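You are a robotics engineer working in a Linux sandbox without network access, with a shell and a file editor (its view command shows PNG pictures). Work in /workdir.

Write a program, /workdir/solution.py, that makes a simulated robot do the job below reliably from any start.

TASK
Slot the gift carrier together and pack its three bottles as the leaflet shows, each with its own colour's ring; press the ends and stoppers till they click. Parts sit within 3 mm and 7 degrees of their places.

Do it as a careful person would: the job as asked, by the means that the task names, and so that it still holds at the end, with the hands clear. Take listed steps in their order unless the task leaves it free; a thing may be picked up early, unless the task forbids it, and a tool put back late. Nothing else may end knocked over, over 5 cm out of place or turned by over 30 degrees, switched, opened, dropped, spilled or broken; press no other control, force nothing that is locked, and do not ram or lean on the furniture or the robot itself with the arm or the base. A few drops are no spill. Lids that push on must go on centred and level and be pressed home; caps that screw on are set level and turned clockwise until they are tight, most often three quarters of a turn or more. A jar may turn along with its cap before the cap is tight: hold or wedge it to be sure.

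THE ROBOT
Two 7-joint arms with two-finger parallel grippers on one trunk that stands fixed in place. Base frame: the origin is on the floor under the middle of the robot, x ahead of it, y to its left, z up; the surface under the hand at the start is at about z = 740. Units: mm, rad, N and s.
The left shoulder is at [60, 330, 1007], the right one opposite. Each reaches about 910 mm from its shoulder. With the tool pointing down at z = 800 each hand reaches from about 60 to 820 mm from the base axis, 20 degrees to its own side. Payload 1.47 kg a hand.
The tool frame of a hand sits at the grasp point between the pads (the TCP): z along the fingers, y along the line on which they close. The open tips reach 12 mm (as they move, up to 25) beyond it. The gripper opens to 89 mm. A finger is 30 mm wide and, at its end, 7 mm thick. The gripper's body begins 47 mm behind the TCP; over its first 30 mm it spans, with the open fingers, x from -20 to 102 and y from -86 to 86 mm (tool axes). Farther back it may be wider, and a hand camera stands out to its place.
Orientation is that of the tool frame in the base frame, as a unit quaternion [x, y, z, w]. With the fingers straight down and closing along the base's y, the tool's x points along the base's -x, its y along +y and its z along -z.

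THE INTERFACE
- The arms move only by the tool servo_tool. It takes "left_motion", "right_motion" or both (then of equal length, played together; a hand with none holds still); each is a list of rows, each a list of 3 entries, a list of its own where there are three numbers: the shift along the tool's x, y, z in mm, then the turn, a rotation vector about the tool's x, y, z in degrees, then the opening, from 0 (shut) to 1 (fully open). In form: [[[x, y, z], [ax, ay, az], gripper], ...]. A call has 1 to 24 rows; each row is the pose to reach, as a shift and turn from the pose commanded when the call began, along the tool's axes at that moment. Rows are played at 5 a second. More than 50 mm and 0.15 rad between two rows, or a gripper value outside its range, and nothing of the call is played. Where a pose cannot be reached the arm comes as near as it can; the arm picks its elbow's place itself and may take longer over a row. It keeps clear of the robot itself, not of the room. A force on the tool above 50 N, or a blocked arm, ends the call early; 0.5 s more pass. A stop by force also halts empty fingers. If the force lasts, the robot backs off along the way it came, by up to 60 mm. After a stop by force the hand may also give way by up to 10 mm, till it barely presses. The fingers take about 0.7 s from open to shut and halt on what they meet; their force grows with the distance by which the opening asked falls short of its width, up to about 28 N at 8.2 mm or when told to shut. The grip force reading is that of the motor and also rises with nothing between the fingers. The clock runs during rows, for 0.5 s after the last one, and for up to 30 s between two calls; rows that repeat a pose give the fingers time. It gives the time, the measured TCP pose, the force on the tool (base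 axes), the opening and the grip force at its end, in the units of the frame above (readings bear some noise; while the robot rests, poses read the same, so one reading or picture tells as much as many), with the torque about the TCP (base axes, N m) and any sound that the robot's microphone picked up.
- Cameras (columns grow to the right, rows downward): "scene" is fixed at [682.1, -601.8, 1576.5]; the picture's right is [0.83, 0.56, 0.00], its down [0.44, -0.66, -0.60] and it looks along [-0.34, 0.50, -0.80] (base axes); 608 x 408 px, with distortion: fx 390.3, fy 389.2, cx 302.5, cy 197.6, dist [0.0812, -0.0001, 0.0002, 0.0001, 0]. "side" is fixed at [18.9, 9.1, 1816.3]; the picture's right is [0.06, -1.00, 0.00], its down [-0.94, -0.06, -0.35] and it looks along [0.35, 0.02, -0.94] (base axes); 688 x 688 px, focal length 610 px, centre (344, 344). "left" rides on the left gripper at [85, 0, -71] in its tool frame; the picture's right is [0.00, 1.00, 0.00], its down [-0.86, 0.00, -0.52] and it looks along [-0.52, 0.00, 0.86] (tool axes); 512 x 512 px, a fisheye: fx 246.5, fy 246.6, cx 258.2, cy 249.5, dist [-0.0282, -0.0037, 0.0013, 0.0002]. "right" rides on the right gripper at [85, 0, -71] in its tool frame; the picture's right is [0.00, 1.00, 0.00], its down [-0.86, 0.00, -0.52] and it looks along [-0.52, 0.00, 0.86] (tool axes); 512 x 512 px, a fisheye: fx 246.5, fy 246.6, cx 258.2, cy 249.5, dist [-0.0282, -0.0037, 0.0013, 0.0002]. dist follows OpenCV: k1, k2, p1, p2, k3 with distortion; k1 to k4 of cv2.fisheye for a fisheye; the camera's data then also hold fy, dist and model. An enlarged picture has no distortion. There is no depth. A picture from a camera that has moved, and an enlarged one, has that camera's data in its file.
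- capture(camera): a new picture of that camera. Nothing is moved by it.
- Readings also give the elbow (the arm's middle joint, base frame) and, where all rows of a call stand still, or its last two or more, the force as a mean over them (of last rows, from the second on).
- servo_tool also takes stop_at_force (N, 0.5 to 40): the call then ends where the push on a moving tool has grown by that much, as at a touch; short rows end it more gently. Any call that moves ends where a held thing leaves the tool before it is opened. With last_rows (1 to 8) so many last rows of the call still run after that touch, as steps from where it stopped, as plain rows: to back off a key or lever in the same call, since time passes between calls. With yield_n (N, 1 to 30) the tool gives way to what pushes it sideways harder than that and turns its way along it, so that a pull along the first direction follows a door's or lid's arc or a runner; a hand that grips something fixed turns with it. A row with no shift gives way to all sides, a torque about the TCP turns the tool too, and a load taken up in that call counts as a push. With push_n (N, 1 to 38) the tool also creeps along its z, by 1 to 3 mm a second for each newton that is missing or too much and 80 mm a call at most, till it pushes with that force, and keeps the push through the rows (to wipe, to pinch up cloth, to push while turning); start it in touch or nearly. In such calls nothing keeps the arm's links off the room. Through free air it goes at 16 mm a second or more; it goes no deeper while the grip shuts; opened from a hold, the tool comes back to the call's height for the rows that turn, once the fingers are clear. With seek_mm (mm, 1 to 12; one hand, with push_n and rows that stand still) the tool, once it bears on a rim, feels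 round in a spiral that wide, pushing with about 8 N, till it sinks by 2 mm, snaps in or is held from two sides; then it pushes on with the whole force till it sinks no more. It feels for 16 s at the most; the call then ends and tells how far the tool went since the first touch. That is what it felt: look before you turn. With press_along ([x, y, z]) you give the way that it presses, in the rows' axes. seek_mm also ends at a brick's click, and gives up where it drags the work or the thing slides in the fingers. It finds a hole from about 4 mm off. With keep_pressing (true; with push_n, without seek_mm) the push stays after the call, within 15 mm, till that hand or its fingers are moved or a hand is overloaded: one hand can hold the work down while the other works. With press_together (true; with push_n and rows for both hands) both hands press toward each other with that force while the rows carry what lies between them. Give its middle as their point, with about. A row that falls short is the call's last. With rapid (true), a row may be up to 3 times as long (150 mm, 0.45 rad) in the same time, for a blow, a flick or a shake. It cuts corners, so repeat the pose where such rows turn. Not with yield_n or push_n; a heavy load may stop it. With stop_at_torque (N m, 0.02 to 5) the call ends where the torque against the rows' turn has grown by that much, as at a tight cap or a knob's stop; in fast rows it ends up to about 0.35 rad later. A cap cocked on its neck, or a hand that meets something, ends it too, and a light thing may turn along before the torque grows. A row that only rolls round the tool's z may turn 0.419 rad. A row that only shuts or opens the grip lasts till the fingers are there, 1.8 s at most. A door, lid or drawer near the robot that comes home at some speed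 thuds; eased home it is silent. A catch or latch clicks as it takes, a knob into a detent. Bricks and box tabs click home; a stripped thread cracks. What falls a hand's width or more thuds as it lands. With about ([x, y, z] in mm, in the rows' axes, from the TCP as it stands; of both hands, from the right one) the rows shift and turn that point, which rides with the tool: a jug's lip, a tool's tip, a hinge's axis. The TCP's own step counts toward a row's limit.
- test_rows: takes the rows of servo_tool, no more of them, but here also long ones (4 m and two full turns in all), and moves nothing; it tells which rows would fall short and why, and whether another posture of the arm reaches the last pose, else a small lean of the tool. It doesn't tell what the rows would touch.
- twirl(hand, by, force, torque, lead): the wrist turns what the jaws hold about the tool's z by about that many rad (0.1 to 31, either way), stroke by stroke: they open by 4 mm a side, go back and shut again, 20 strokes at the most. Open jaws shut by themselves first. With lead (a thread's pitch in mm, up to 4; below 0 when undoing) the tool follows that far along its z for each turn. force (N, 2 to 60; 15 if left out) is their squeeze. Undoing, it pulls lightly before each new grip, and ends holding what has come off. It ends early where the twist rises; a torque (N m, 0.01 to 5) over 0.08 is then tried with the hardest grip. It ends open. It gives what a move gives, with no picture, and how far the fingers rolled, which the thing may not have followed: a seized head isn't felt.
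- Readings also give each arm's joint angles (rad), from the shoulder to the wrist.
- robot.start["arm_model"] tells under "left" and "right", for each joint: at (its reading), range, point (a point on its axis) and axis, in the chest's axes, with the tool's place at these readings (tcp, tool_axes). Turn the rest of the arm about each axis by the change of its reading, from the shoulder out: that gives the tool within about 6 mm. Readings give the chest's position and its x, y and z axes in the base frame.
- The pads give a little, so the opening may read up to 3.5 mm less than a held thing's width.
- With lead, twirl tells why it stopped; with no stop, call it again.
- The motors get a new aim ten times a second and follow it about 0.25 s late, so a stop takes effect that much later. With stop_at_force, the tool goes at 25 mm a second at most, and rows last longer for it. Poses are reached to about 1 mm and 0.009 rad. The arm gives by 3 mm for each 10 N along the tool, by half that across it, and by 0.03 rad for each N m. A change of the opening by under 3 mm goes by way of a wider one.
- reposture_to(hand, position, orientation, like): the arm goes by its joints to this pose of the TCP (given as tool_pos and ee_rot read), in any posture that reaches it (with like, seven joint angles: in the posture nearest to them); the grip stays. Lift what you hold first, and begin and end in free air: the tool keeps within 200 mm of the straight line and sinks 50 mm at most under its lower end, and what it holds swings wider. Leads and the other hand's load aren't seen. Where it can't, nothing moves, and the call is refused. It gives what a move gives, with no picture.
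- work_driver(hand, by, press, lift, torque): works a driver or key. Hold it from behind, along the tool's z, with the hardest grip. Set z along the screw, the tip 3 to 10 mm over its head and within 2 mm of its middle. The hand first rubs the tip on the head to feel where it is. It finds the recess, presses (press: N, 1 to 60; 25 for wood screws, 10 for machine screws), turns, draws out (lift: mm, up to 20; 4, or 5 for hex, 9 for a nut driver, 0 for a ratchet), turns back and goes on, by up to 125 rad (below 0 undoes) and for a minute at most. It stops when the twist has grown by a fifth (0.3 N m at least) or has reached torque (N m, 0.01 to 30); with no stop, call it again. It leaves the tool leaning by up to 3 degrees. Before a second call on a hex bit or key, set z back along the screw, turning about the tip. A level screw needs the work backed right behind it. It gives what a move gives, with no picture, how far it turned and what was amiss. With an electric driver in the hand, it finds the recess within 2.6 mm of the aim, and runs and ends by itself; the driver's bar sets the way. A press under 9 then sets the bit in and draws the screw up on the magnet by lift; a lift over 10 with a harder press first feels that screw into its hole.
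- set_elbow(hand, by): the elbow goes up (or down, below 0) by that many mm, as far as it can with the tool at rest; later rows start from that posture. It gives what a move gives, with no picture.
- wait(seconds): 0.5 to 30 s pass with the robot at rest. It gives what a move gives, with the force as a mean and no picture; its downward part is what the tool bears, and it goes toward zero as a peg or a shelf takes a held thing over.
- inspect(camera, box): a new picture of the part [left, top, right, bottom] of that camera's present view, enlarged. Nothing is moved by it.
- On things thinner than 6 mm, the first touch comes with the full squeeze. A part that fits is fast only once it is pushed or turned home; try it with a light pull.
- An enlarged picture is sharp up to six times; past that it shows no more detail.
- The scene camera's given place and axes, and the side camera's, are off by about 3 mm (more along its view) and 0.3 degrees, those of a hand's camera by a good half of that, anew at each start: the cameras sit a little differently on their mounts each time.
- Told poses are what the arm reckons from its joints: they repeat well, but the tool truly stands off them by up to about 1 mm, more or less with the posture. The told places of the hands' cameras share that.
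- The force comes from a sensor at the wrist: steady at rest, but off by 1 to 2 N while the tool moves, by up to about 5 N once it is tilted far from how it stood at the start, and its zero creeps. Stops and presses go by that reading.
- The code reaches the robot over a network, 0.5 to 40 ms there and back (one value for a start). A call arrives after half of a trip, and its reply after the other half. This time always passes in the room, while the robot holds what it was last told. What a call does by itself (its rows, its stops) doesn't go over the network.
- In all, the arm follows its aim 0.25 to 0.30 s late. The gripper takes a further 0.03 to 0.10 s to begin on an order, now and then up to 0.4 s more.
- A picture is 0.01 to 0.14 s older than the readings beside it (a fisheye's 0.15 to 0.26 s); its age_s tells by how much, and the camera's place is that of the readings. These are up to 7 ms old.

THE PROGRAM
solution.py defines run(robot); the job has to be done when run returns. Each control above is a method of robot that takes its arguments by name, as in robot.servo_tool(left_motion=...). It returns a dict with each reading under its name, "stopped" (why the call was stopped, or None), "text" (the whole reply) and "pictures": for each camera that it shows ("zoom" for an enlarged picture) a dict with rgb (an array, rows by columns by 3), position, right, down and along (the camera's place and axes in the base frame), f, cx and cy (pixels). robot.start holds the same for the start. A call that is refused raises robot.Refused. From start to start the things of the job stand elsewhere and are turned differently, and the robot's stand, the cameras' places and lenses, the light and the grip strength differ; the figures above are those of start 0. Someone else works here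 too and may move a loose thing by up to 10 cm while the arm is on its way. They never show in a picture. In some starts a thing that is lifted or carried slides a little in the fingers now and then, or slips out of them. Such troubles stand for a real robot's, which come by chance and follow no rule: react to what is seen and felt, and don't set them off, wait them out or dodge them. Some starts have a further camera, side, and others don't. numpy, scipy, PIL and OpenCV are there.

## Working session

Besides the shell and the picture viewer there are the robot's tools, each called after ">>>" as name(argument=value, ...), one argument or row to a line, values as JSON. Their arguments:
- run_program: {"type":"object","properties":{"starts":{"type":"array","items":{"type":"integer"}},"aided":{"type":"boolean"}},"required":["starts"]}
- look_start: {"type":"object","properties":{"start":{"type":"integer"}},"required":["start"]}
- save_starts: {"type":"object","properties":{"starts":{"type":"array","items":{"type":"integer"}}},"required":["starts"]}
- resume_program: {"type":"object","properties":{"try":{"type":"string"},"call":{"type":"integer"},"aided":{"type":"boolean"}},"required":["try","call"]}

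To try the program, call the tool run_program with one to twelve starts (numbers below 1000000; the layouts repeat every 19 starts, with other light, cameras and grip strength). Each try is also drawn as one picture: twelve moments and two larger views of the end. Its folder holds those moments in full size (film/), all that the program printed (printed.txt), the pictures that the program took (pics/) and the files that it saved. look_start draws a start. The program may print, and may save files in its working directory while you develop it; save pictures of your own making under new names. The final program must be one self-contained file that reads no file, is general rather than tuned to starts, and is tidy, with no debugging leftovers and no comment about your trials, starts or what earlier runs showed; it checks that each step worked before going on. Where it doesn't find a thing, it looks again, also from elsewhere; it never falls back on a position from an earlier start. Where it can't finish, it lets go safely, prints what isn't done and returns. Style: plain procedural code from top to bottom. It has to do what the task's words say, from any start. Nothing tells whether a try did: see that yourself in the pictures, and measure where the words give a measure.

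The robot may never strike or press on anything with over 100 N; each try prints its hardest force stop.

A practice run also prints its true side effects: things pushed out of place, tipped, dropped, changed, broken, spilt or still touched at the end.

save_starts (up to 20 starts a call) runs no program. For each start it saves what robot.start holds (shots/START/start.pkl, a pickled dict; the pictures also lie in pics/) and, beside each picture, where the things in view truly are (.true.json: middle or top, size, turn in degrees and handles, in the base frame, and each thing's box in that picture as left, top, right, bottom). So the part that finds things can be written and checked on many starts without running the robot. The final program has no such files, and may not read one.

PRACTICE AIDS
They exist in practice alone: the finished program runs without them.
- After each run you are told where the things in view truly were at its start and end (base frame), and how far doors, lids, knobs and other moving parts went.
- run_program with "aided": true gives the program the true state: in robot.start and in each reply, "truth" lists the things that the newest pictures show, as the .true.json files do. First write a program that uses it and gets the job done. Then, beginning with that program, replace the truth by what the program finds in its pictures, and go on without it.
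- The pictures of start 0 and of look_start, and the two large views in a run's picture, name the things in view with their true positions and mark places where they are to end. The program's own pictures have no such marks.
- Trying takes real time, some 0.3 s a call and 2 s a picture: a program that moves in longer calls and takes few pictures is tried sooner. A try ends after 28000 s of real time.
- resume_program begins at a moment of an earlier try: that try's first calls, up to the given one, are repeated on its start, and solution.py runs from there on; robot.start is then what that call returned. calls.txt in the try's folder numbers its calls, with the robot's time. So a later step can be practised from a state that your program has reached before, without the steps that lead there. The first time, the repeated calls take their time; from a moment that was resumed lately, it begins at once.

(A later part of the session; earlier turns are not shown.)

```bash
cd /workdir && L=runs/046_start203/log.txt; n=$(grep -n "50 N" $L | head -1 | cut -d: -f1); sed -n "$((n-9)),$((n+4))p" $L | sed 's/! stops so far: 1, the hardest at 50 N//' | cut -c1-190; grep -n "^STEP\|^ASIDE\|^PUSH\|^FREE\|^FOUND" $L | awk -F: -v n=$n '$1>n-60' | cut -c1-150
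```

```text
    . 914 l n7 [ 476.3  380.  1105. ] lag [-0.  -1.   0.2  0.  -0.1  0. ] F [-0.5  1.  -0.4] w 88.8 g 0.0
  find dark bar ['3.38', '2.74F', '2.67', '2.54F'] ['(528.1,445.8,743.4,0.3,L1.7)']
FOUND bar ['(528.1,445.8,743.4,0.3,L1.7)err [ 1.2 -0.1  3.4]'] truth [([527.0, 446.0, 746.0], -180.0, 0)]
SNAG bar (528.1,445.8,743.4,0.3,L1.7)
SNAG peg (486.8,276.9,748.1,L92.4)
SNAG peg (487.3,275.9,753.0,L91.0)
ASIDE bar (528.1,445.8,743.4,0.3,L1.7) [462.09 -56.94 740.  ] left tilt 0 at [90.  0.  2.] turn 0 open 32.0 drop 0.0 cost 7.2
    . 927 l n10 [619.5 447.8 943.1] lag [ 0.3 -0.3  1.  -0.1 -0.  -0.1] F [0.4 0.4 0.3] w 31.6 g 0.0
   see v141 bar 1 met 0.83 share 0.92 (527.1,445.6,743.8,0.4,L1.8) [-1.  -0.3  0.4  0.   0.1  0.2] err [ 0.3 -0.3  3.8]
    . 929 l n8 [618.2 448.3 806. ] lag [-0.2 -0.6 -6.5 -0.1  0.1  0.1] F [0.8 0.6 1. ] w 31.6 g 0.3  stopped in row 8 (left hand): the force on the tool passed its limit at 50 N (the reading
    . 934 l n20 [ 383.9  143.3 1105.8] lag [ 0.4 -0.2 -0.5  0.1 -0.1  0. ] F [-0.1  0.9 -0.4] w 88.3 g 0.1 
    . 937 l n11 [ 340.2  410.4 1130. ] lag [ 0.2 -0.4  0.  -0.1  0.  -0.2] F [0.3 0.6 0.2] w 88.3 g 0.1 
    . 940 r n15 [ 383.8  -36.3 1104.1] lag [-0.6 -0.6  0.9 -0.2 -0.1 -0.1] F [ 0.   0.4 -0.2] w 88.8 g 0.1 
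  CARRIER [0.59 0.59 0.15 0.14 0.13 0.35 0.14] (384.3,53.5,740.1,32.5)
550:STEP dark stopper [-62.4   0. ] right tilt 0 at [ 0.  0. 14.] turn 15 open 43.5 drop 0.0 cost 6.0 1558
572:FREEING bar (447.2,441.9,737.8,-0.7,L0.9) True
573:PUSH bar (447.2,441.9,737.8,-0.7,L0.9) [79.99 -0.93 -0.  ] left [305.7 443.5 768.9] [ 0.  0. -1.]
582:ASIDE bar (528.5,440.0,737.9,-0.6,L0.9) [462.09 -56.94 740.  ] left tilt 0 at [90.  0.  7.] turn 0 open 32.0 drop 0.0 cost 22.2
600:FOUND bar ['(528.1,445.8,743.4,0.3,L1.7)err [ 1.2 -0.1  3.4]'] truth [([527.0, 446.0, 746.0], -180.0, 0)]
604:ASIDE bar (528.1,445.8,743.4,0.3,L1.7) [462.09 -56.94 740.  ] left tilt 0 at [90.  0.  2.] turn 0 open 32.0 drop 0.0 cost 7.2
616:FOUND bar ['(528.0,445.9,742.7,0.4,L2.0)err [1.  0.  2.6]'] truth [([527.0, 446.0, 746.0], -180.0, 0)]
619:STEP dark bar [0. 0.] left tilt 27 at [ 9.  0. 14.] turn 0 open 24.0 drop None cost 32.4 1732
637:FOUND bar ['(527.0,447.3,740.7,0.5,L2.9)err [ 0.  -0.4  0.7]'] truth [([527.0, 448.0, 746.0], -180.0, 0)]
640:STEP dark bar [0. 0.] left tilt 0 at [-30.   0.   2.] turn 0 open 24.0 drop None cost 11.0 1784
656:FOUND bar ['(526.7,446.8,740.9,0.5,L3.2)err [-0.4 -0.9  0.9]'] truth [([527.0, 448.0, 746.0], -180.0, 0)]
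659:STEP dark bar [0. 0.] left tilt 0 at [-30.   0.   2.] turn 0 open 24.0 drop None cost 11.0 1834
675:FOUND bar ['(527.2,447.3,740.5,0.4,L2.9)err [ 0.2 -0.4  0.5]'] truth [([527.0, 448.0, 746.0], -180.0, 0)]
678:STEP dark bar [0. 0.] left tilt -14 at [-37.   0.   5.] turn 0 open 24.0 drop None cost 13.9 1878
695:FOUND bar ['(527.3,447.7,741.5,0.5,L1.8)err [ 0.4 -0.2  1.5]'] truth [([527.0, 448.0, 746.0], -180.0, 0)]
698:STEP dark bar [0. 0.] left tilt -14 at [23.  0.  5.] turn 0 open 24.0 drop None cost 13.9 1922
714:FOUND bar ['(527.1,449.0,741.5,0.7,L1.1)err [0.2 0.9 1.5]'] truth [([527.0, 448.0, 746.0], -179.0, 0)]
```

```bash
cd /workdir && cmp solution.py dev/keep/solution_044_final.py; ls; wc -l src/*.py; grep -n "^def " src/e_move.py src/f_work.py src/g_job.py
```

```text
__pycache__
dev
lg.sh
mk.sh
mont.py
pics
runs
shots
solution.py
src
start0
tt.py
v
   337 src/a_shapes.py
   315 src/b_vision.py
   202 src/c_find.py
   506 src/d_plan.py
   254 src/e_move.py
   513 src/f_work.py
   296 src/g_job.py
  2423 total
src/e_move.py:9:def call(cell, control, **arguments):
src/e_move.py:15:def tool_pose(cell, hand):
src/e_move.py:21:def grip_width(cell, hand):
src/e_move.py:25:def holds_width(cell, hand, width):
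src/e_move.py:29:def still_held(cell, hand):
src/e_move.py:33:def follow_hand(cell, hand):
src/e_move.py:39:def play(cell, hand, poses, **limits):
src/e_move.py:58:def along_path(start, waypoints, stride):
src/e_move.py:71:def move(cell, hand, *waypoints, stride=25.0, rest=1, **limits):
src/e_move.py:76:def set_fingers(cell, hand, opening):
src/e_move.py:81:def riding_points(cell, hand):
src/e_move.py:88:def raise_elbow(cell, hand):
src/e_move.py:95:def fly(cell, hand, goal, descend=True):
src/e_move.py:118:def park(cell, hand):
src/e_move.py:124:def travel(cell, hand, goal, descend=True):
src/e_move.py:136:def view_of(cell, hand, picture):
src/e_move.py:147:def look(cell, hand, points=None):
src/e_move.py:159:def around(point, radius):
src/e_move.py:163:def outline_of(thing):
src/e_move.py:167:def look_down_at(cell, x, y, heading=0.0):
src/e_move.py:177:def true_camera(cell, hand, floor):
src/e_move.py:199:def search_table(cell, views, only=None, lost=False):
src/e_move.py:213:def survey(cell):
src/e_move.py:247:def new_cell(robot):
src/f_work.py:5:def built_parts(cell):
src/f_work.py:9:def forget(cell, thing):
src/f_work.py:13:def sighted(cell, group, views, spread, least=0.6, frame=None):
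src/f_work.py:27:def sight_thing(cell, thing, views, spread, least=0.6):
src/f_work.py:38:def in_sight(cell, thing, views):
src/f_work.py:43:def find_again(cell, thing, guesses=()):
src/f_work.py:63:def find_carrier(cell):
src/f_work.py:92:def sight_carrier(cell, view, spread):
src/f_work.py:101:def seen_in_seat(cell, part, views, least=0.3):
src/f_work.py:114:def sight_held(cell, hand, view):
src/f_work.py:132:def height_over_tips(thing, tool, width):
src/f_work.py:137:def let_go(cell, hand, state, aside=np.zeros(3)):
src/f_work.py:146:def shut_on(cell, thing, plan, above):
src/f_work.py:164:def grasp(cell, thing, plan):
src/f_work.py:188:def hand_over(cell, thing, plan):
src/f_work.py:213:def pick(cell, thing, plan):
src/f_work.py:224:def take_from_front(cell, hand, ring):
src/f_work.py:238:def turn_over(cell, ring, plan):
src/f_work.py:266:def feel_in(cell, hand, touch, tip, axes, mouth, tries, pushes=1):
src/f_work.py:303:def coax(cell, hand, down, force):
src/f_work.py:311:def height_over(thing, home):
src/f_work.py:315:def press_home(cell, hand, home, drop):
src/f_work.py:329:def feel_length(cell, hand, ground):
src/f_work.py:341:def draw_bar(cell, hand, bar, seat):
src/f_work.py:356:def fit_part(cell, hand, anchor, seat, drop):
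src/f_work.py:393:def anchor_for(cell, kind, seat):
src/f_work.py:403:def tipping(home, out, share=1.0):
src/f_work.py:410:def feel_for_hole(cell, hand, home, out):
src/f_work.py:418:def slide_bar(cell, hand, home, out):
src/f_work.py:428:def start_bar(cell, hand, seat, tail):
src/f_work.py:449:def advance_bar(cell, hand, home):
src/f_work.py:465:def sight_threaded(cell, bar, seat, views, least):
src/f_work.py:480:def fit_bar(cell, hand, seat, tail):
src/g_job.py:3:def tips_below(thing, seat):
src/g_job.py:9:def put_down(cell, hand, seat):
src/g_job.py:29:def free_hand(cell, hand, guesses=()):
src/g_job.py:47:def set_aside(cell, thing, later=None, floors=()):
src/g_job.py:68:def free_ways(cell, thing, things, lengths):
src/g_job.py:78:def push(cell, thing, plan):
src/g_job.py:99:def push_free(cell, thing):
src/g_job.py:108:def move_floor(cell):
src/g_job.py:129:def make_room(cell):
src/g_job.py:159:def make_handy(cell, thing, place):
src/g_job.py:180:def bring_and_fit(cell, hand, plan, seat, gate):
src/g_job.py:196:def stays_in_seat(cell, hand, part):
src/g_job.py:206:def try_step(cell, kind, colour, seat):
src/g_job.py:236:def build(cell):
src/g_job.py:256:def faults_of_carrier(cell):
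src/g_job.py:269:def leave(cell):
src/g_job.py:281:def run(robot):
```

```bash
cd /workdir && cat src/e_move.py
```

```text
# ---------------------------------------------------------------- moving
# The cell is a dict of all that is known: the robot, its last reply, the things and each hand's state.

WIDEST = 88.8


def call(cell, control, **arguments):
    reply = getattr(cell["robot"], control)(**arguments)
    cell["reply"].update(reply)
    return reply


def tool_pose(cell, hand):
    pose = shift(*cell["reply"][hand + "_tool_pos"])
    pose[:3, :3] = Rotation.from_quat(cell["reply"][hand + "_ee_rot"]).as_matrix()
    return pose


def grip_width(cell, hand):
    return cell["reply"][hand + "_grip_width"]


def holds_width(cell, hand, width):
    return -3.8 < grip_width(cell, hand) - width < 2.5


def still_held(cell, hand):
    return holds_width(cell, hand, cell["held"][hand]["width"])


def follow_hand(cell, hand):
    held = cell["held"][hand]
    if held:
        held["pose"] = tool_pose(cell, hand) @ inverse(held["grip"])


def play(cell, hand, poses, **limits):
    """Sends the poses as rows; True if the tool got to the last one."""
    opening = float(np.clip(cell["opening"][hand] / WIDEST, 0, 1))
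    for first in range(0, len(poses), 24):
        back, batch = inverse(cell["aim"][hand]), poses[first:first + 24]
        rows = [[six[:3].tolist(), six[3:].tolist(), opening] for six in (untwist(back @ pose) for pose in batch)]
        reply = call(cell, "servo_tool", **{hand + "_motion": rows}, **limits)
        cell["clicked"] |= "snap" in reply["text"] or "click" in reply["text"]
        follow_hand(cell, hand)
        lag = untwist(inverse(batch[-1]) @ tool_pose(cell, hand))
        logcall(cell, hand, rows, limits, lag)  #dev
        if reply["stopped"] or "push_n" in limits or np.linalg.norm(lag[:3]) > 12 or np.linalg.norm(lag[3:]) > 4:
            cell["aim"][hand] = tool_pose(cell, hand)
            return False
        at_rest = first + 24 >= len(poses) and not limits
        cell["aim"][hand] = batch[-1] @ twist(0.25 * at_rest * lag)
    return True


def along_path(start, waypoints, stride):
    """Evenly spaced poses from the start through the waypoints."""
    corners = [start] + list(waypoints)
    steps = [untwist(inverse(first) @ second) for first, second in zip(corners, corners[1:])]
    marks = np.cumsum([0] + [max(np.linalg.norm(step[:3]) / stride, np.linalg.norm(step[3:]) / 7.5, 1e-6)
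                             for step in steps])
    poses = []
    for mark in np.linspace(0, marks[-1], int(marks[-1]) + 2)[1:]:
        index = min(np.searchsorted(marks, mark), len(steps)) - 1
        poses.append(corners[index] @ twist(steps[index] * (mark - marks[index]) / (marks[index + 1] - marks[index])))
    return poses


def move(cell, hand, *waypoints, stride=25.0, rest=1, **limits):
    poses = along_path(cell["aim"][hand], waypoints, stride)
    return play(cell, hand, poses + poses[-1:] * rest, **limits)


def set_fingers(cell, hand, opening):
    cell["opening"][hand] = opening
    play(cell, hand, [cell["aim"][hand]] * 4)


def riding_points(cell, hand):
    held = cell["held"][hand]
    if held:
        return loaded_points(held)
    return hand_points(round(grip_width(cell, hand) / 10) * 10.0, round(cell["opening"][hand] / 10) * 10.0)[::2]


def raise_elbow(cell, hand):
    sag = arm_joints(hand, tool_pose(cell, hand))[1][2] - cell["reply"][hand + "_elbow"][2]
    if sag > 15:
        call(cell, "set_elbow", hand=hand, by=float(sag))
        log('   elbow', hand, round(sag), cell["reply"][hand + "_elbow"])  #dev


def fly(cell, hand, goal, descend=True):
    """Takes the hand up, over everything and down to the goal; True if it got there."""
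    maps = room_maps(cell)
    for _ in range(2):
        roll = OUTWARD[hand] * np.degrees(cell["reply"][hand + "_joint angles"][6])
        poses = route(maps, hand, cell["aim"][hand], goal, riding_points(cell, hand), roll)
        if not poses:
            log('   NO ROUTE', hand, goal[:3, 3])  #dev
            return False
        rise = along_path(cell["aim"][hand], poses[:1], 35.0)
        if poses[0][2, 3] > cell["aim"][hand][2, 3] + 3:
            rise += rise[-1:]
        over = along_path(poses[0], poses[1:], 40.0)
        there = poses[-1][2, 3] < goal[2, 3] + 5
        if play(cell, hand, rise + over + [goal if there else poses[-1]] * 2):
            raise_elbow(cell, hand)
            return there or not descend or move(cell, hand, goal, rest=2)
        if cell["held"][hand] and not still_held(cell, hand):
            break
        raise_elbow(cell, hand)
    return False


def park(cell, hand):
    aside = min(cell["table"][3] - 215, 430) if hand == "left" else -450
    if not cell["parked"][hand]:
        cell["parked"][hand] = fly(cell, hand, tool_over((340, aside, 1130), 0))


def travel(cell, hand, goal, descend=True):
    park(cell, HANDS[hand == "left"])
    cell["parked"][hand] = False
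    return fly(cell, hand, goal, descend)


# ---------------------------------------------------------------- looking

MOUNT = shift(85, 0, -71.2) @ turn(y=-31.17) @ turn(z=90)
WIDE_BOX = [116, 110, 396, 390]


def view_of(cell, hand, picture):
    tool = tool_pose(cell, hand)
    view = {"rgb": picture["rgb"].astype(np.float32), "hand": hand, "tool": tool, "pose": tool @ cell["mount"][hand],
            "focal": np.array([picture["f"], picture.get("fy", picture["f"])]), "table": cell["tint"].get(hand),
            "centre": np.array([picture["cx"], picture["cy"]]), "dist": picture.get("dist", [0, 0]),
            "model": picture.get("model"), "clear": np.ones(picture["rgb"].shape[:2], bool)}
    keepview(view, grip_width(cell, hand))  #dev
    gripper = np.delete(hand_solids(grip_width(cell, hand)), [3, 4, 5], 0)
    return mask_out(view, gripper, tool, 0.3 if hand in cell["trued"] else 2.5)


def look(cell, hand, points=None):
    """An enlarged picture from the hand's camera: of the points, or else of all before it."""
    box_ = WIDE_BOX
    if points is not None:
        lens = dict(cell["lens"][hand], pose=tool_pose(cell, hand) @ cell["mount"][hand])
        pixels = np.clip(project(lens, points), 60, 450)
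        middle, half = (pixels.min(0) + pixels.max(0)) / 2, np.clip(np.ptp(pixels, axis=0).max() / 2 + 10, 45, 150)
        middle = np.clip(middle, 60 + half, 450 - half)
        box_ = [int(value) for value in (*(middle - half), *(middle + half))]
    return view_of(cell, hand, call(cell, "inspect", camera=hand, box=box_)["pictures"]["zoom"])


def around(point, radius):
    return point + radius * np.r_[np.eye(3)[:2], -np.eye(3)[:2]]


def outline_of(thing):
    return carry(thing["pose"], LOADS[thing["kind"]])


def look_down_at(cell, x, y, heading=0.0):
    hand = "left" if y > 0 else "right"
    camera = tool_over((0, 0, 0), heading, 31)
    goal = shift(*(np.array([max(x, 420), y, 1210]) - carry(camera, MOUNT[:3, 3]))) @ camera
    while arm_joints(hand, goal)[2] < 30 and goal[0, 3] > 440:
        goal = shift(-15, 0.02 * (SHOULDER[hand][1] - y)) @ goal
    cell["opening"][hand] = WIDEST
    return [look(cell, hand)] if travel(cell, hand, goal) else []


def true_camera(cell, hand, floor):
    """Finds how the camera really sits on the hand, from pictures of the floor taken all round."""
    offset = (floor["pose"][:3, 3] - SHOULDER[hand]) * [1, 1, 0]
    spot = SHOULDER[hand] + unit(offset) * min(np.linalg.norm(offset), 600)
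    maps, views, cell["opening"][hand] = room_maps(cell), [], WIDEST
    for roll in (115, 0, -115):
        high = tool_over((*spot[:2], 1060), bearing_from(hand, spot) + roll)
        low = at_height(high, max(830, height_needed(maps, hand, high, hand_points(WIDEST))))
        if travel(cell, hand, high):
            views.append(look(cell, hand, outline_of(floor)))
            if low[2, 3] < 1010 and move(cell, hand, low, stride=40.0, rest=2):
                views.append(look(cell, hand, outline_of(floor)))
    if len(views) > 2:
        others = [thing for thing in cell["things"] if thing is not floor]
        seen = dict(floor, base=TABLE)
        measure([seen], views, others, (4, 4, 0.5, 0.1, 0.1, 1.5))
        cell["mount"][hand] = true_mount(cell["mount"][hand], views, [seen], others)
        cell["trued"].append(hand)
        log('  mount', hand, untwist(inverse(MOUNT) @ cell["mount"][hand]), at(seen), [round(v["tool"][2, 3]) for v in views])  #dev
    return views


def search_table(cell, views, only=None, lost=False):
    """Finds what is missing in the views, and looks from further places while anything still is."""
    near, _, right, left = cell["table"]
    for depth, heading, columns, leeway in ((None, 0, 0, 0), (280, 0, 4, 0), (130, 35, 5, 0), (420, -35, 5, 0.3)):
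        for y in np.linspace(left - 270, right + 190, columns):
            views += look_down_at(cell, near + depth, y, heading)
        views[:] = [dict(view, pose=view["tool"] @ cell["mount"][view["hand"]]) for view in views]
        if views:
            find_things(views, cell["table"], cell["things"], only, lost or columns > 0, leeway)
        if not [lack for lack in missing_from(cell["things"]) if only in (None, lack[0])]:
            return True
    return False


def survey(cell):
    """Learns where the table and the things are, and how the cameras sit."""
    wide = []
    for hand in HANDS:
        move(cell, hand, at_height(cell["aim"][hand], max(cell["aim"][hand][2, 3], 1060)))
    for hand in HANDS:
        fly(cell, hand, tool_over((400, OUTWARD[hand] * 215, 1105), 0, 31))
        wide.append(view_of(cell, hand, call(cell, "capture", camera=hand)["pictures"][hand]))
        cell["lens"][hand] = wide[-1]
        wide[-1]["table"] = cell["tint"][hand] = table_colour(wide[-1:])
    near, _, right, left = cell["table"] = table_extent(wide)
    log('table', cell["table"], cell["tint"])  #dev
    views = []
    columns = np.linspace(left - 290, right + 210, 4)
    for column, depth in ((0, 120), (0, 380), (1, 380), (1, 120), (3, 120), (3, 380), (2, 380), (2, 120)):
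        views += look_down_at(cell, near + depth, columns[column])
    for hand in HANDS:
        own = [view for view in views + wide if view["hand"] == hand]
        cell["tint"][hand] = table_colour(own)
        for view in own:
            view["table"] = cell["tint"][hand]
    find_things(views, cell["table"], cell["things"])
    if not missing_from(cell["things"]) or search_table(cell, views, "floor"):
        tall = [lack for lack in missing_from(cell["things"]) if lack[0] in ("end", "bottle")]
        cell["unseen"] = 965.0 if tall else 800.0
        for hand in HANDS[::-1]:
            views += true_camera(cell, hand, of_kind(cell["things"], "floor")[0])
    cell["things"], cell["unseen"] = of_kind(cell["things"], "leaflet"), 965.0
    complete = search_table(cell, views)
    cell["unseen"] = TABLE
    log('world', [(t["kind"], at(t)) for t in cell["things"] if t["kind"] not in ROUND])  #dev
    return complete


def new_cell(robot):
    cell = {"robot": robot, "reply": dict(robot.start), "things": [], "unseen": 1000.0, "clicked": False, "trued": [],
            "lens": {}, "tint": {}, "mount": dict.fromkeys(HANDS, MOUNT), "held": dict.fromkeys(HANDS),
            "opening": dict.fromkeys(HANDS, 0.0), "parked": dict.fromkeys(HANDS, False),
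            "steps": carrier_steps(), "tried": [], "pushed to": [], "rearranged": True, "clearings": 0}
    cell["aim"] = {hand: tool_pose(cell, hand) for hand in HANDS}
    cell["table"] = np.array([200.0, 890.0, -750.0, max(530.0, cell["aim"]["left"][1, 3] + 125)])
    return cell
```

```bash
cd /workdir && sed -n 1,265p src/f_work.py
```

```text
# ---------------------------------------------------------------- keeping track

def built_parts(cell):
    return of_kind(cell["things"], "floor") + [thing for thing in cell["things"] if thing["state"] == "set"]


def forget(cell, thing):
    cell["things"][:] = [other for other in cell["things"] if other is not thing]


def sighted(cell, group, views, spread, least=0.6, frame=None):
    """Measures the group, if the views show it near where it is believed to be."""
    before = [thing["pose"] for thing in group]
    met = measure(group, views, cell["things"], spread, frame)
    share = max(colour_share(thing, views, cell["things"]) for thing in group)
    log(f'   see v{views[-1]["n"]}', group[0]["kind"], len(group), f'met {met:.2f} share {share:.2f}', at(group[0]), untwist(inverse(before[0]) @ group[0]["pose"]).round(1), told(cell, group[0]))  #dev
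    shot(cell, views[-1])  #dev
    if met > least and (share > 0.3 or met > 0.85):
        return True
    for thing, pose in zip(group, before):
        thing["pose"] = pose
    return False


def sight_thing(cell, thing, views, spread, least=0.6):
    """Measures a single thing; one that has fallen, leans or is held up may be askew as well."""
    kind = thing["kind"]
    if fallen(thing) or thing["pose"][2, 2] < 0.998:
        rolling = 1 + 3 * (kind in ("peg", "stopper")) * np.eye(6)[5]
        return sighted(cell, [thing], views, spread * ASKEW * rolling, least - 0.15, shift(*middle_of(thing)[0]))
    askew = 1.0 if thing["state"] == "shown" else 0.1
    turning = askew, askew + 0.2 * (kind == "bar"), 0.05 if kind in ROUND else spread / 2
    return sighted(cell, [thing], views, (spread, spread, 1.0, *turning), least - 0.2 * face_down(thing))


def in_sight(cell, thing, views):
    shown = sum(len(edge_samples(thing, view, cell["things"])) for view in views)
    return shown > max(40, 0.25 * len(SHAPES[thing["kind"]]["edges"]))


def find_again(cell, thing, guesses=()):
    """Looks for a thing that is not where it was, and for any near it that have gone too; True if all are found."""
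    x, y, _ = middle_of(thing)[0]
    forget(cell, thing)
    find_carrier(cell)
    cell["unseen"] = 900.0
    views = look_down_at(cell, max(x, 435) + 75, y + 60) + look_down_at(cell, min(x, 590) - 15, y - 60)
    for other in [other for other in cell["things"] if other["kind"] in GRIPS and other["state"] == "loose"]:
        if np.linalg.norm(middle_of(other)[0][:2] - [x, y]) < 170 and in_sight(cell, other, views):
            if not sight_thing(cell, other, views, 2.5, 0.4):
                forget(cell, other)
    for guess in (new_thing(thing["kind"], thing["colour"], pose) for pose in guesses):
        if in_sight(cell, guess, views) and sighted(cell, [guess], views, (1.5, 1.5, 2.5, 0.3, 0.3, 0.6), 0.7):
            cell["things"].append(guess)
            break
    found = search_table(cell, views, lost=True)
    cell.update(unseen=TABLE, rearranged=True)
    return found


def find_carrier(cell):
    """Looks for the floor, and what stands on it, round about where it was; gives the views if it is found."""
    parts = built_parts(cell)
    before, others = parts[0]["pose"], [thing for thing in cell["things"] if thing["state"] == "loose"]
    x, y, _ = before[:3, 3]
    for hand in HANDS:
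        if arm_joints(hand, at_height(cell["aim"][hand], 1060))[2] < 12:
            park(cell, hand)
    cell["unseen"] = 965.0
    views = look_down_at(cell, x + 30, y + 90) + look_down_at(cell, x + 30, y - 90)
    cell["unseen"] = TABLE
    if not views:
        return []
    places = search(views, "floor", "dark", [x - 140, x + 140, y - 140, y + 140], [TABLE], np.arange(0, 180, 3), 6)
    trials = []
    for pose in [before] + [pose for _, pose in places]:
        pose = standing(*pose[:3, 3], yaw_of(before) + wrap(yaw_of(pose) - yaw_of(before), 180))
        group = [dict(part, pose=pose @ inverse(before) @ part["pose"]) for part in parts]
        rest = [thing for thing in others if thing is not parts[0]]
        trials.append((measure(group, views, rest + group, (4, 4, 0.5, 0.1, 0.1, 2)), group))
    met, group = max(trials, key=lambda trial: trial[0])
    log('  CARRIER', np.array([t[0] for t in trials]), at(group[0]))  #dev
    if met > 0.45:
        cell["rearranged"] |= np.linalg.norm((group[0]["pose"] - before)[:2, 3]) > 6
        for part, seen in zip(parts, group):
            part["pose"] = seen["pose"]
    return views if met > 0.45 else []


def sight_carrier(cell, view, spread):
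    parts = built_parts(cell)
    floor = parts[0]["pose"]
    levelled = standing(*floor[:2, 3], (floor[2, 3] + TABLE) / 2, yaw_of(floor)) @ inverse(floor)
    for part in parts:
        part["pose"] = levelled @ part["pose"]
    return sighted(cell, parts, [view], (spread, spread, 0.5, 0.1, 0.1, spread / 2), 0.45)


def seen_in_seat(cell, part, views, least=0.3):
    """False if the views show the part's seat, but not the part in it."""
    pose = part["pose"]
    there = not in_sight(cell, part, views) or sighted(cell, [part], views, (0.6, 0.6, 0.6, 0.2, 0.2, 0.2), least)
    part["pose"] = pose
    return there


# How far a held thing may have sunk; its spread sideways, downward and in its swing; how likely that is.
SLIDES = ((0, 0.6, 0.6, 0.4, 0.05), (0, 3.0, 3.0, 5.0, -0.02), (7, 0.6, 5.0, 3.0, 0.0), (19, 0.6, 5.0, 3.0, -0.02),
          (-7, 1.0, 4.0, 3.0, -0.03))


def sight_held(cell, hand, view):
    """Measures how the held thing sits in the fingers; it may have slid or swung between them."""
    thing, trials = cell["held"][hand], []
    frame, edge_on = view["tool"] @ shift(z=10), thing["kind"] == "end" and not fallen(thing)
    for sunk, aside, down, swing, bonus in SLIDES[:2] if edge_on else SLIDES:
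        thing["pose"] = shift(z=-sunk) @ view["tool"] @ inverse(thing["grip"])
        met = measure([thing], [view], cell["things"], (aside, 0.3, 0.3 if edge_on else down, 0.3, swing, 0.3), frame)
        trials.append((met + bonus, thing["pose"]))
    met, pose = max(trials, key=lambda trial: trial[0])
    log(f'   held v{view["n"]}', thing["kind"], np.array([t[0] for t in trials]), untwist(inverse(frame) @ pose @ thing["grip"] @ shift(z=10)).round(1), told(cell, dict(thing, pose=pose)))  #dev
    if met > 0.4:
        thing["grip"] = inverse(pose) @ view["tool"]
    follow_hand(cell, hand)
    shot(cell, view)  #dev


# ---------------------------------------------------------------- taking and letting go

def height_over_tips(thing, tool, width):
    tips = carry(tool, list(product((-8, 8), (-width / 2, width / 2), [finger_reach(width)])))
    return outline_of(thing)[:, 2].max() - tips[:, 2].min()


def let_go(cell, hand, state, aside=np.zeros(3)):
    """Opens the fingers a little and draws them up off the thing."""
    thing = cell["held"][hand]
    cell["held"][hand], thing["state"] = None, state
    set_fingers(cell, hand, thing["width"] + (5.5 if thing["kind"] == "divider" else 7))
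    clear = shift(z=height_over_tips(thing, cell["aim"][hand], thing["width"]) + 14) @ cell["aim"][hand]
    move(cell, hand, clear, clear, shift(*aside) @ clear, stride=12.0, rest=0)


def shut_on(cell, thing, plan, above):
    """Lowers the open fingers round the thing and shuts them; True if it is between them, else they go up again."""
    hand, width, pose = plan["hand"], plan["width"], thing["pose"] @ turn(z=plan["turn"])
    goal, thin = pose @ plan["grip"], lying_plate(thing)
    if move(cell, hand, above @ goal, goal @ shift(z=-3 * thin), stride=8.0, stop_at_force=7):
        if thin:
            move(cell, hand, goal @ shift(z=3), stride=1.5, stop_at_force=2.5)
        set_fingers(cell, hand, (width - 14) * thin)
        if holds_width(cell, hand, width):
            slack = untwist(inverse(goal) @ tool_pose(cell, hand)) * [1, 0, 1, 0, 1, 0]
            cell["held"][hand], cell["clicked"] = thing, False
            thing.update(state="held", width=width, grip=plan["grip"] @ twist(slack), rested=pose)
            return True
    set_fingers(cell, hand, plan["opening"])
    move(cell, hand, above @ goal)
    return False


def grasp(cell, thing, plan):
    """Looks at the thing twice on the way down and shuts the fingers on it; True if it is between them."""
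    hand, width, hold = plan["hand"], plan["width"], turn(z=plan["turn"]) @ plan["grip"]
    up = -(thing["pose"] @ hold)[:3, 2] if lying_plate(thing) else up_of(thing)
    above = shift(*up * (height_over_tips(thing, thing["pose"] @ hold, width) + 16))
    cell["opening"][hand] = plan["opening"]
    if not travel(cell, hand, above @ thing["pose"] @ hold, descend=False):
        return False
    views, there, long = [], True, thing["kind"] == "bar"
    for radius, spread in ((100, 2.5), (35 if thing["kind"] in ROUND else 60, 1.2)):
        if there and (not views or move(cell, hand, above @ thing["pose"] @ hold, rest=2)):
            spot = carry(thing["pose"] @ hold, (0, 0, finger_reach(width)))
            ends = [spot + above[:3, 3], [*spot[:2], outline_of(thing)[:, 2].min()]]
            views.append(look(cell, hand, outline_of(thing) if long else np.r_[around(spot, radius), ends]))
            there = sight_thing(cell, thing, views, spread)
    if there and len(views) == 2 and measure([thing], views[1:], cell["things"], [0.1] * 6) > 0.45 + 0.3 * long:
        settle(thing, cell["things"], 0.5)
        if shut_on(cell, thing, plan, above):
            return True
    if thing["state"] == "loose":
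        find_again(cell, thing)
    return False


def hand_over(cell, thing, plan):
    """The helper takes the fallen thing from above and shows it upright; True once the other hand has it."""
    first, helper, taken = plan["helper"], plan["helper"]["hand"], False
    if not (pick(cell, thing, first) and fly(cell, helper, first["ready"])):
        return False
    if move(cell, helper, first["shown"], rest=3) and still_held(cell, helper):
        in_the_way, rested = new_thing("hand", None, tool_pose(cell, helper)), thing["rested"]
        cell["things"].append(in_the_way)
        thing["state"], cell["parked"][helper] = "shown", True
        taken = grasp(cell, thing, plan)
        if taken:
            cell["held"][helper] = None
            set_fingers(cell, helper, first["width"] + 9)
            move(cell, helper, cell["aim"][helper] @ shift(z=-70), stride=12.0)
        else:
            park(cell, plan["hand"])
        forget(cell, in_the_way)
        thing.update(state="held", rested=rested)
        cell["parked"][helper] = False
    move(cell, helper, first["ready"])
    if taken:
        park(cell, helper)
    return taken and still_held(cell, plan["hand"])


def pick(cell, thing, plan):
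    """Takes the thing up as planned; True if the plan's hand holds it."""
    if "helper" in plan:
        return hand_over(cell, thing, plan)
    if not grasp(cell, thing, plan):
        return False
    move(cell, plan["hand"], shift(*28 * up_of(thing)) @ cell["aim"][plan["hand"]], stride=5.0, stop_at_force=20)
    devheld(cell, plan["hand"])  #dev
    return still_held(cell, plan["hand"])


def take_from_front(cell, hand, ring):
    """Takes a ring that the other hand holds out toward this one; True if the fingers have it."""
    plan = dict(holds_for("ring")[0], hand=hand, turn=0, opening=cell["opening"][hand])
    pose = cell["aim"][hand] @ inverse(plan["grip"])
    pose[:3, 3] = carry(ring["pose"], 12 * UP)
    upright = new_thing("ring", ring["colour"], pose)
    forget(cell, ring)
    taken = (sighted(cell, [upright], [look(cell, hand, outline_of(upright))], (2.5, 2.5, 1.5, 0.4, 0.4, 0.05), 0.45)
             and shut_on(cell, upright, plan, shift(*25 * pose[:3, 2])))
    upright["rested"] = ring["rested"]
    cell["things"].append(upright if taken else ring)
    return taken


def turn_over(cell, ring, plan):
    """Passes a ring that lies face down from one hand to the other, front to front, so that its colour is on top."""
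    giver, taker = plan["hand"], HANDS[plan["hand"] == "left"]
    giving, taking = plan["swings"][giver], plan["swings"][taker]
    if not (pick(cell, ring, plan) and fly(cell, giver, giving[0])):
        return
    cell["parked"][giver], cell["opening"][taker] = True, 64.0
    if move(cell, giver, *giving, giving[-1] @ shift(z=70)) and travel(cell, taker, taking[0]):
        if move(cell, taker, *taking, rest=3) and still_held(cell, giver) and take_from_front(cell, taker, ring):
            cell["held"][giver] = None
            set_fingers(cell, giver, 60.0)
        move(cell, taker, *taking[::-1], stride=15.0)
    move(cell, giver, *giving[::-1], stride=15.0)
    cell["parked"][giver] = False
    park(cell, taker if cell["held"][giver] else giver)


# ---------------------------------------------------------------- fitting parts
# For each kind: how far above its seat it meets a rim, the force that seats it, and its mouth.
# A mouth is the play along and across it, the force that counts as a touch, and the depth that shows it is in.

FITS = {"end": (11.0, 16.0, (1.8, 0.6, 4.0, 2.8)), "side": (50.0, 11.0, (2.2, 2.2, 7.0, 6.0)),
        "divider": (40.0, 10.0, (2.2, 2.2, 6.0, 6.0)), "bottle": (69.5, 8.0, (1.8, 1.8, 4.0, 7.0)),
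        "ring": (42.0, 3.0, (1.8, 1.8, 3.0, 6.0)), "stopper": (12.0, 16.0, (1.3, 1.3, 4.0, 2.8)),
        "peg": (16.0, 4.0, (1.0, 1.0, 4.0, 2.8))}
CLICKING = ("end", "stopper")
```

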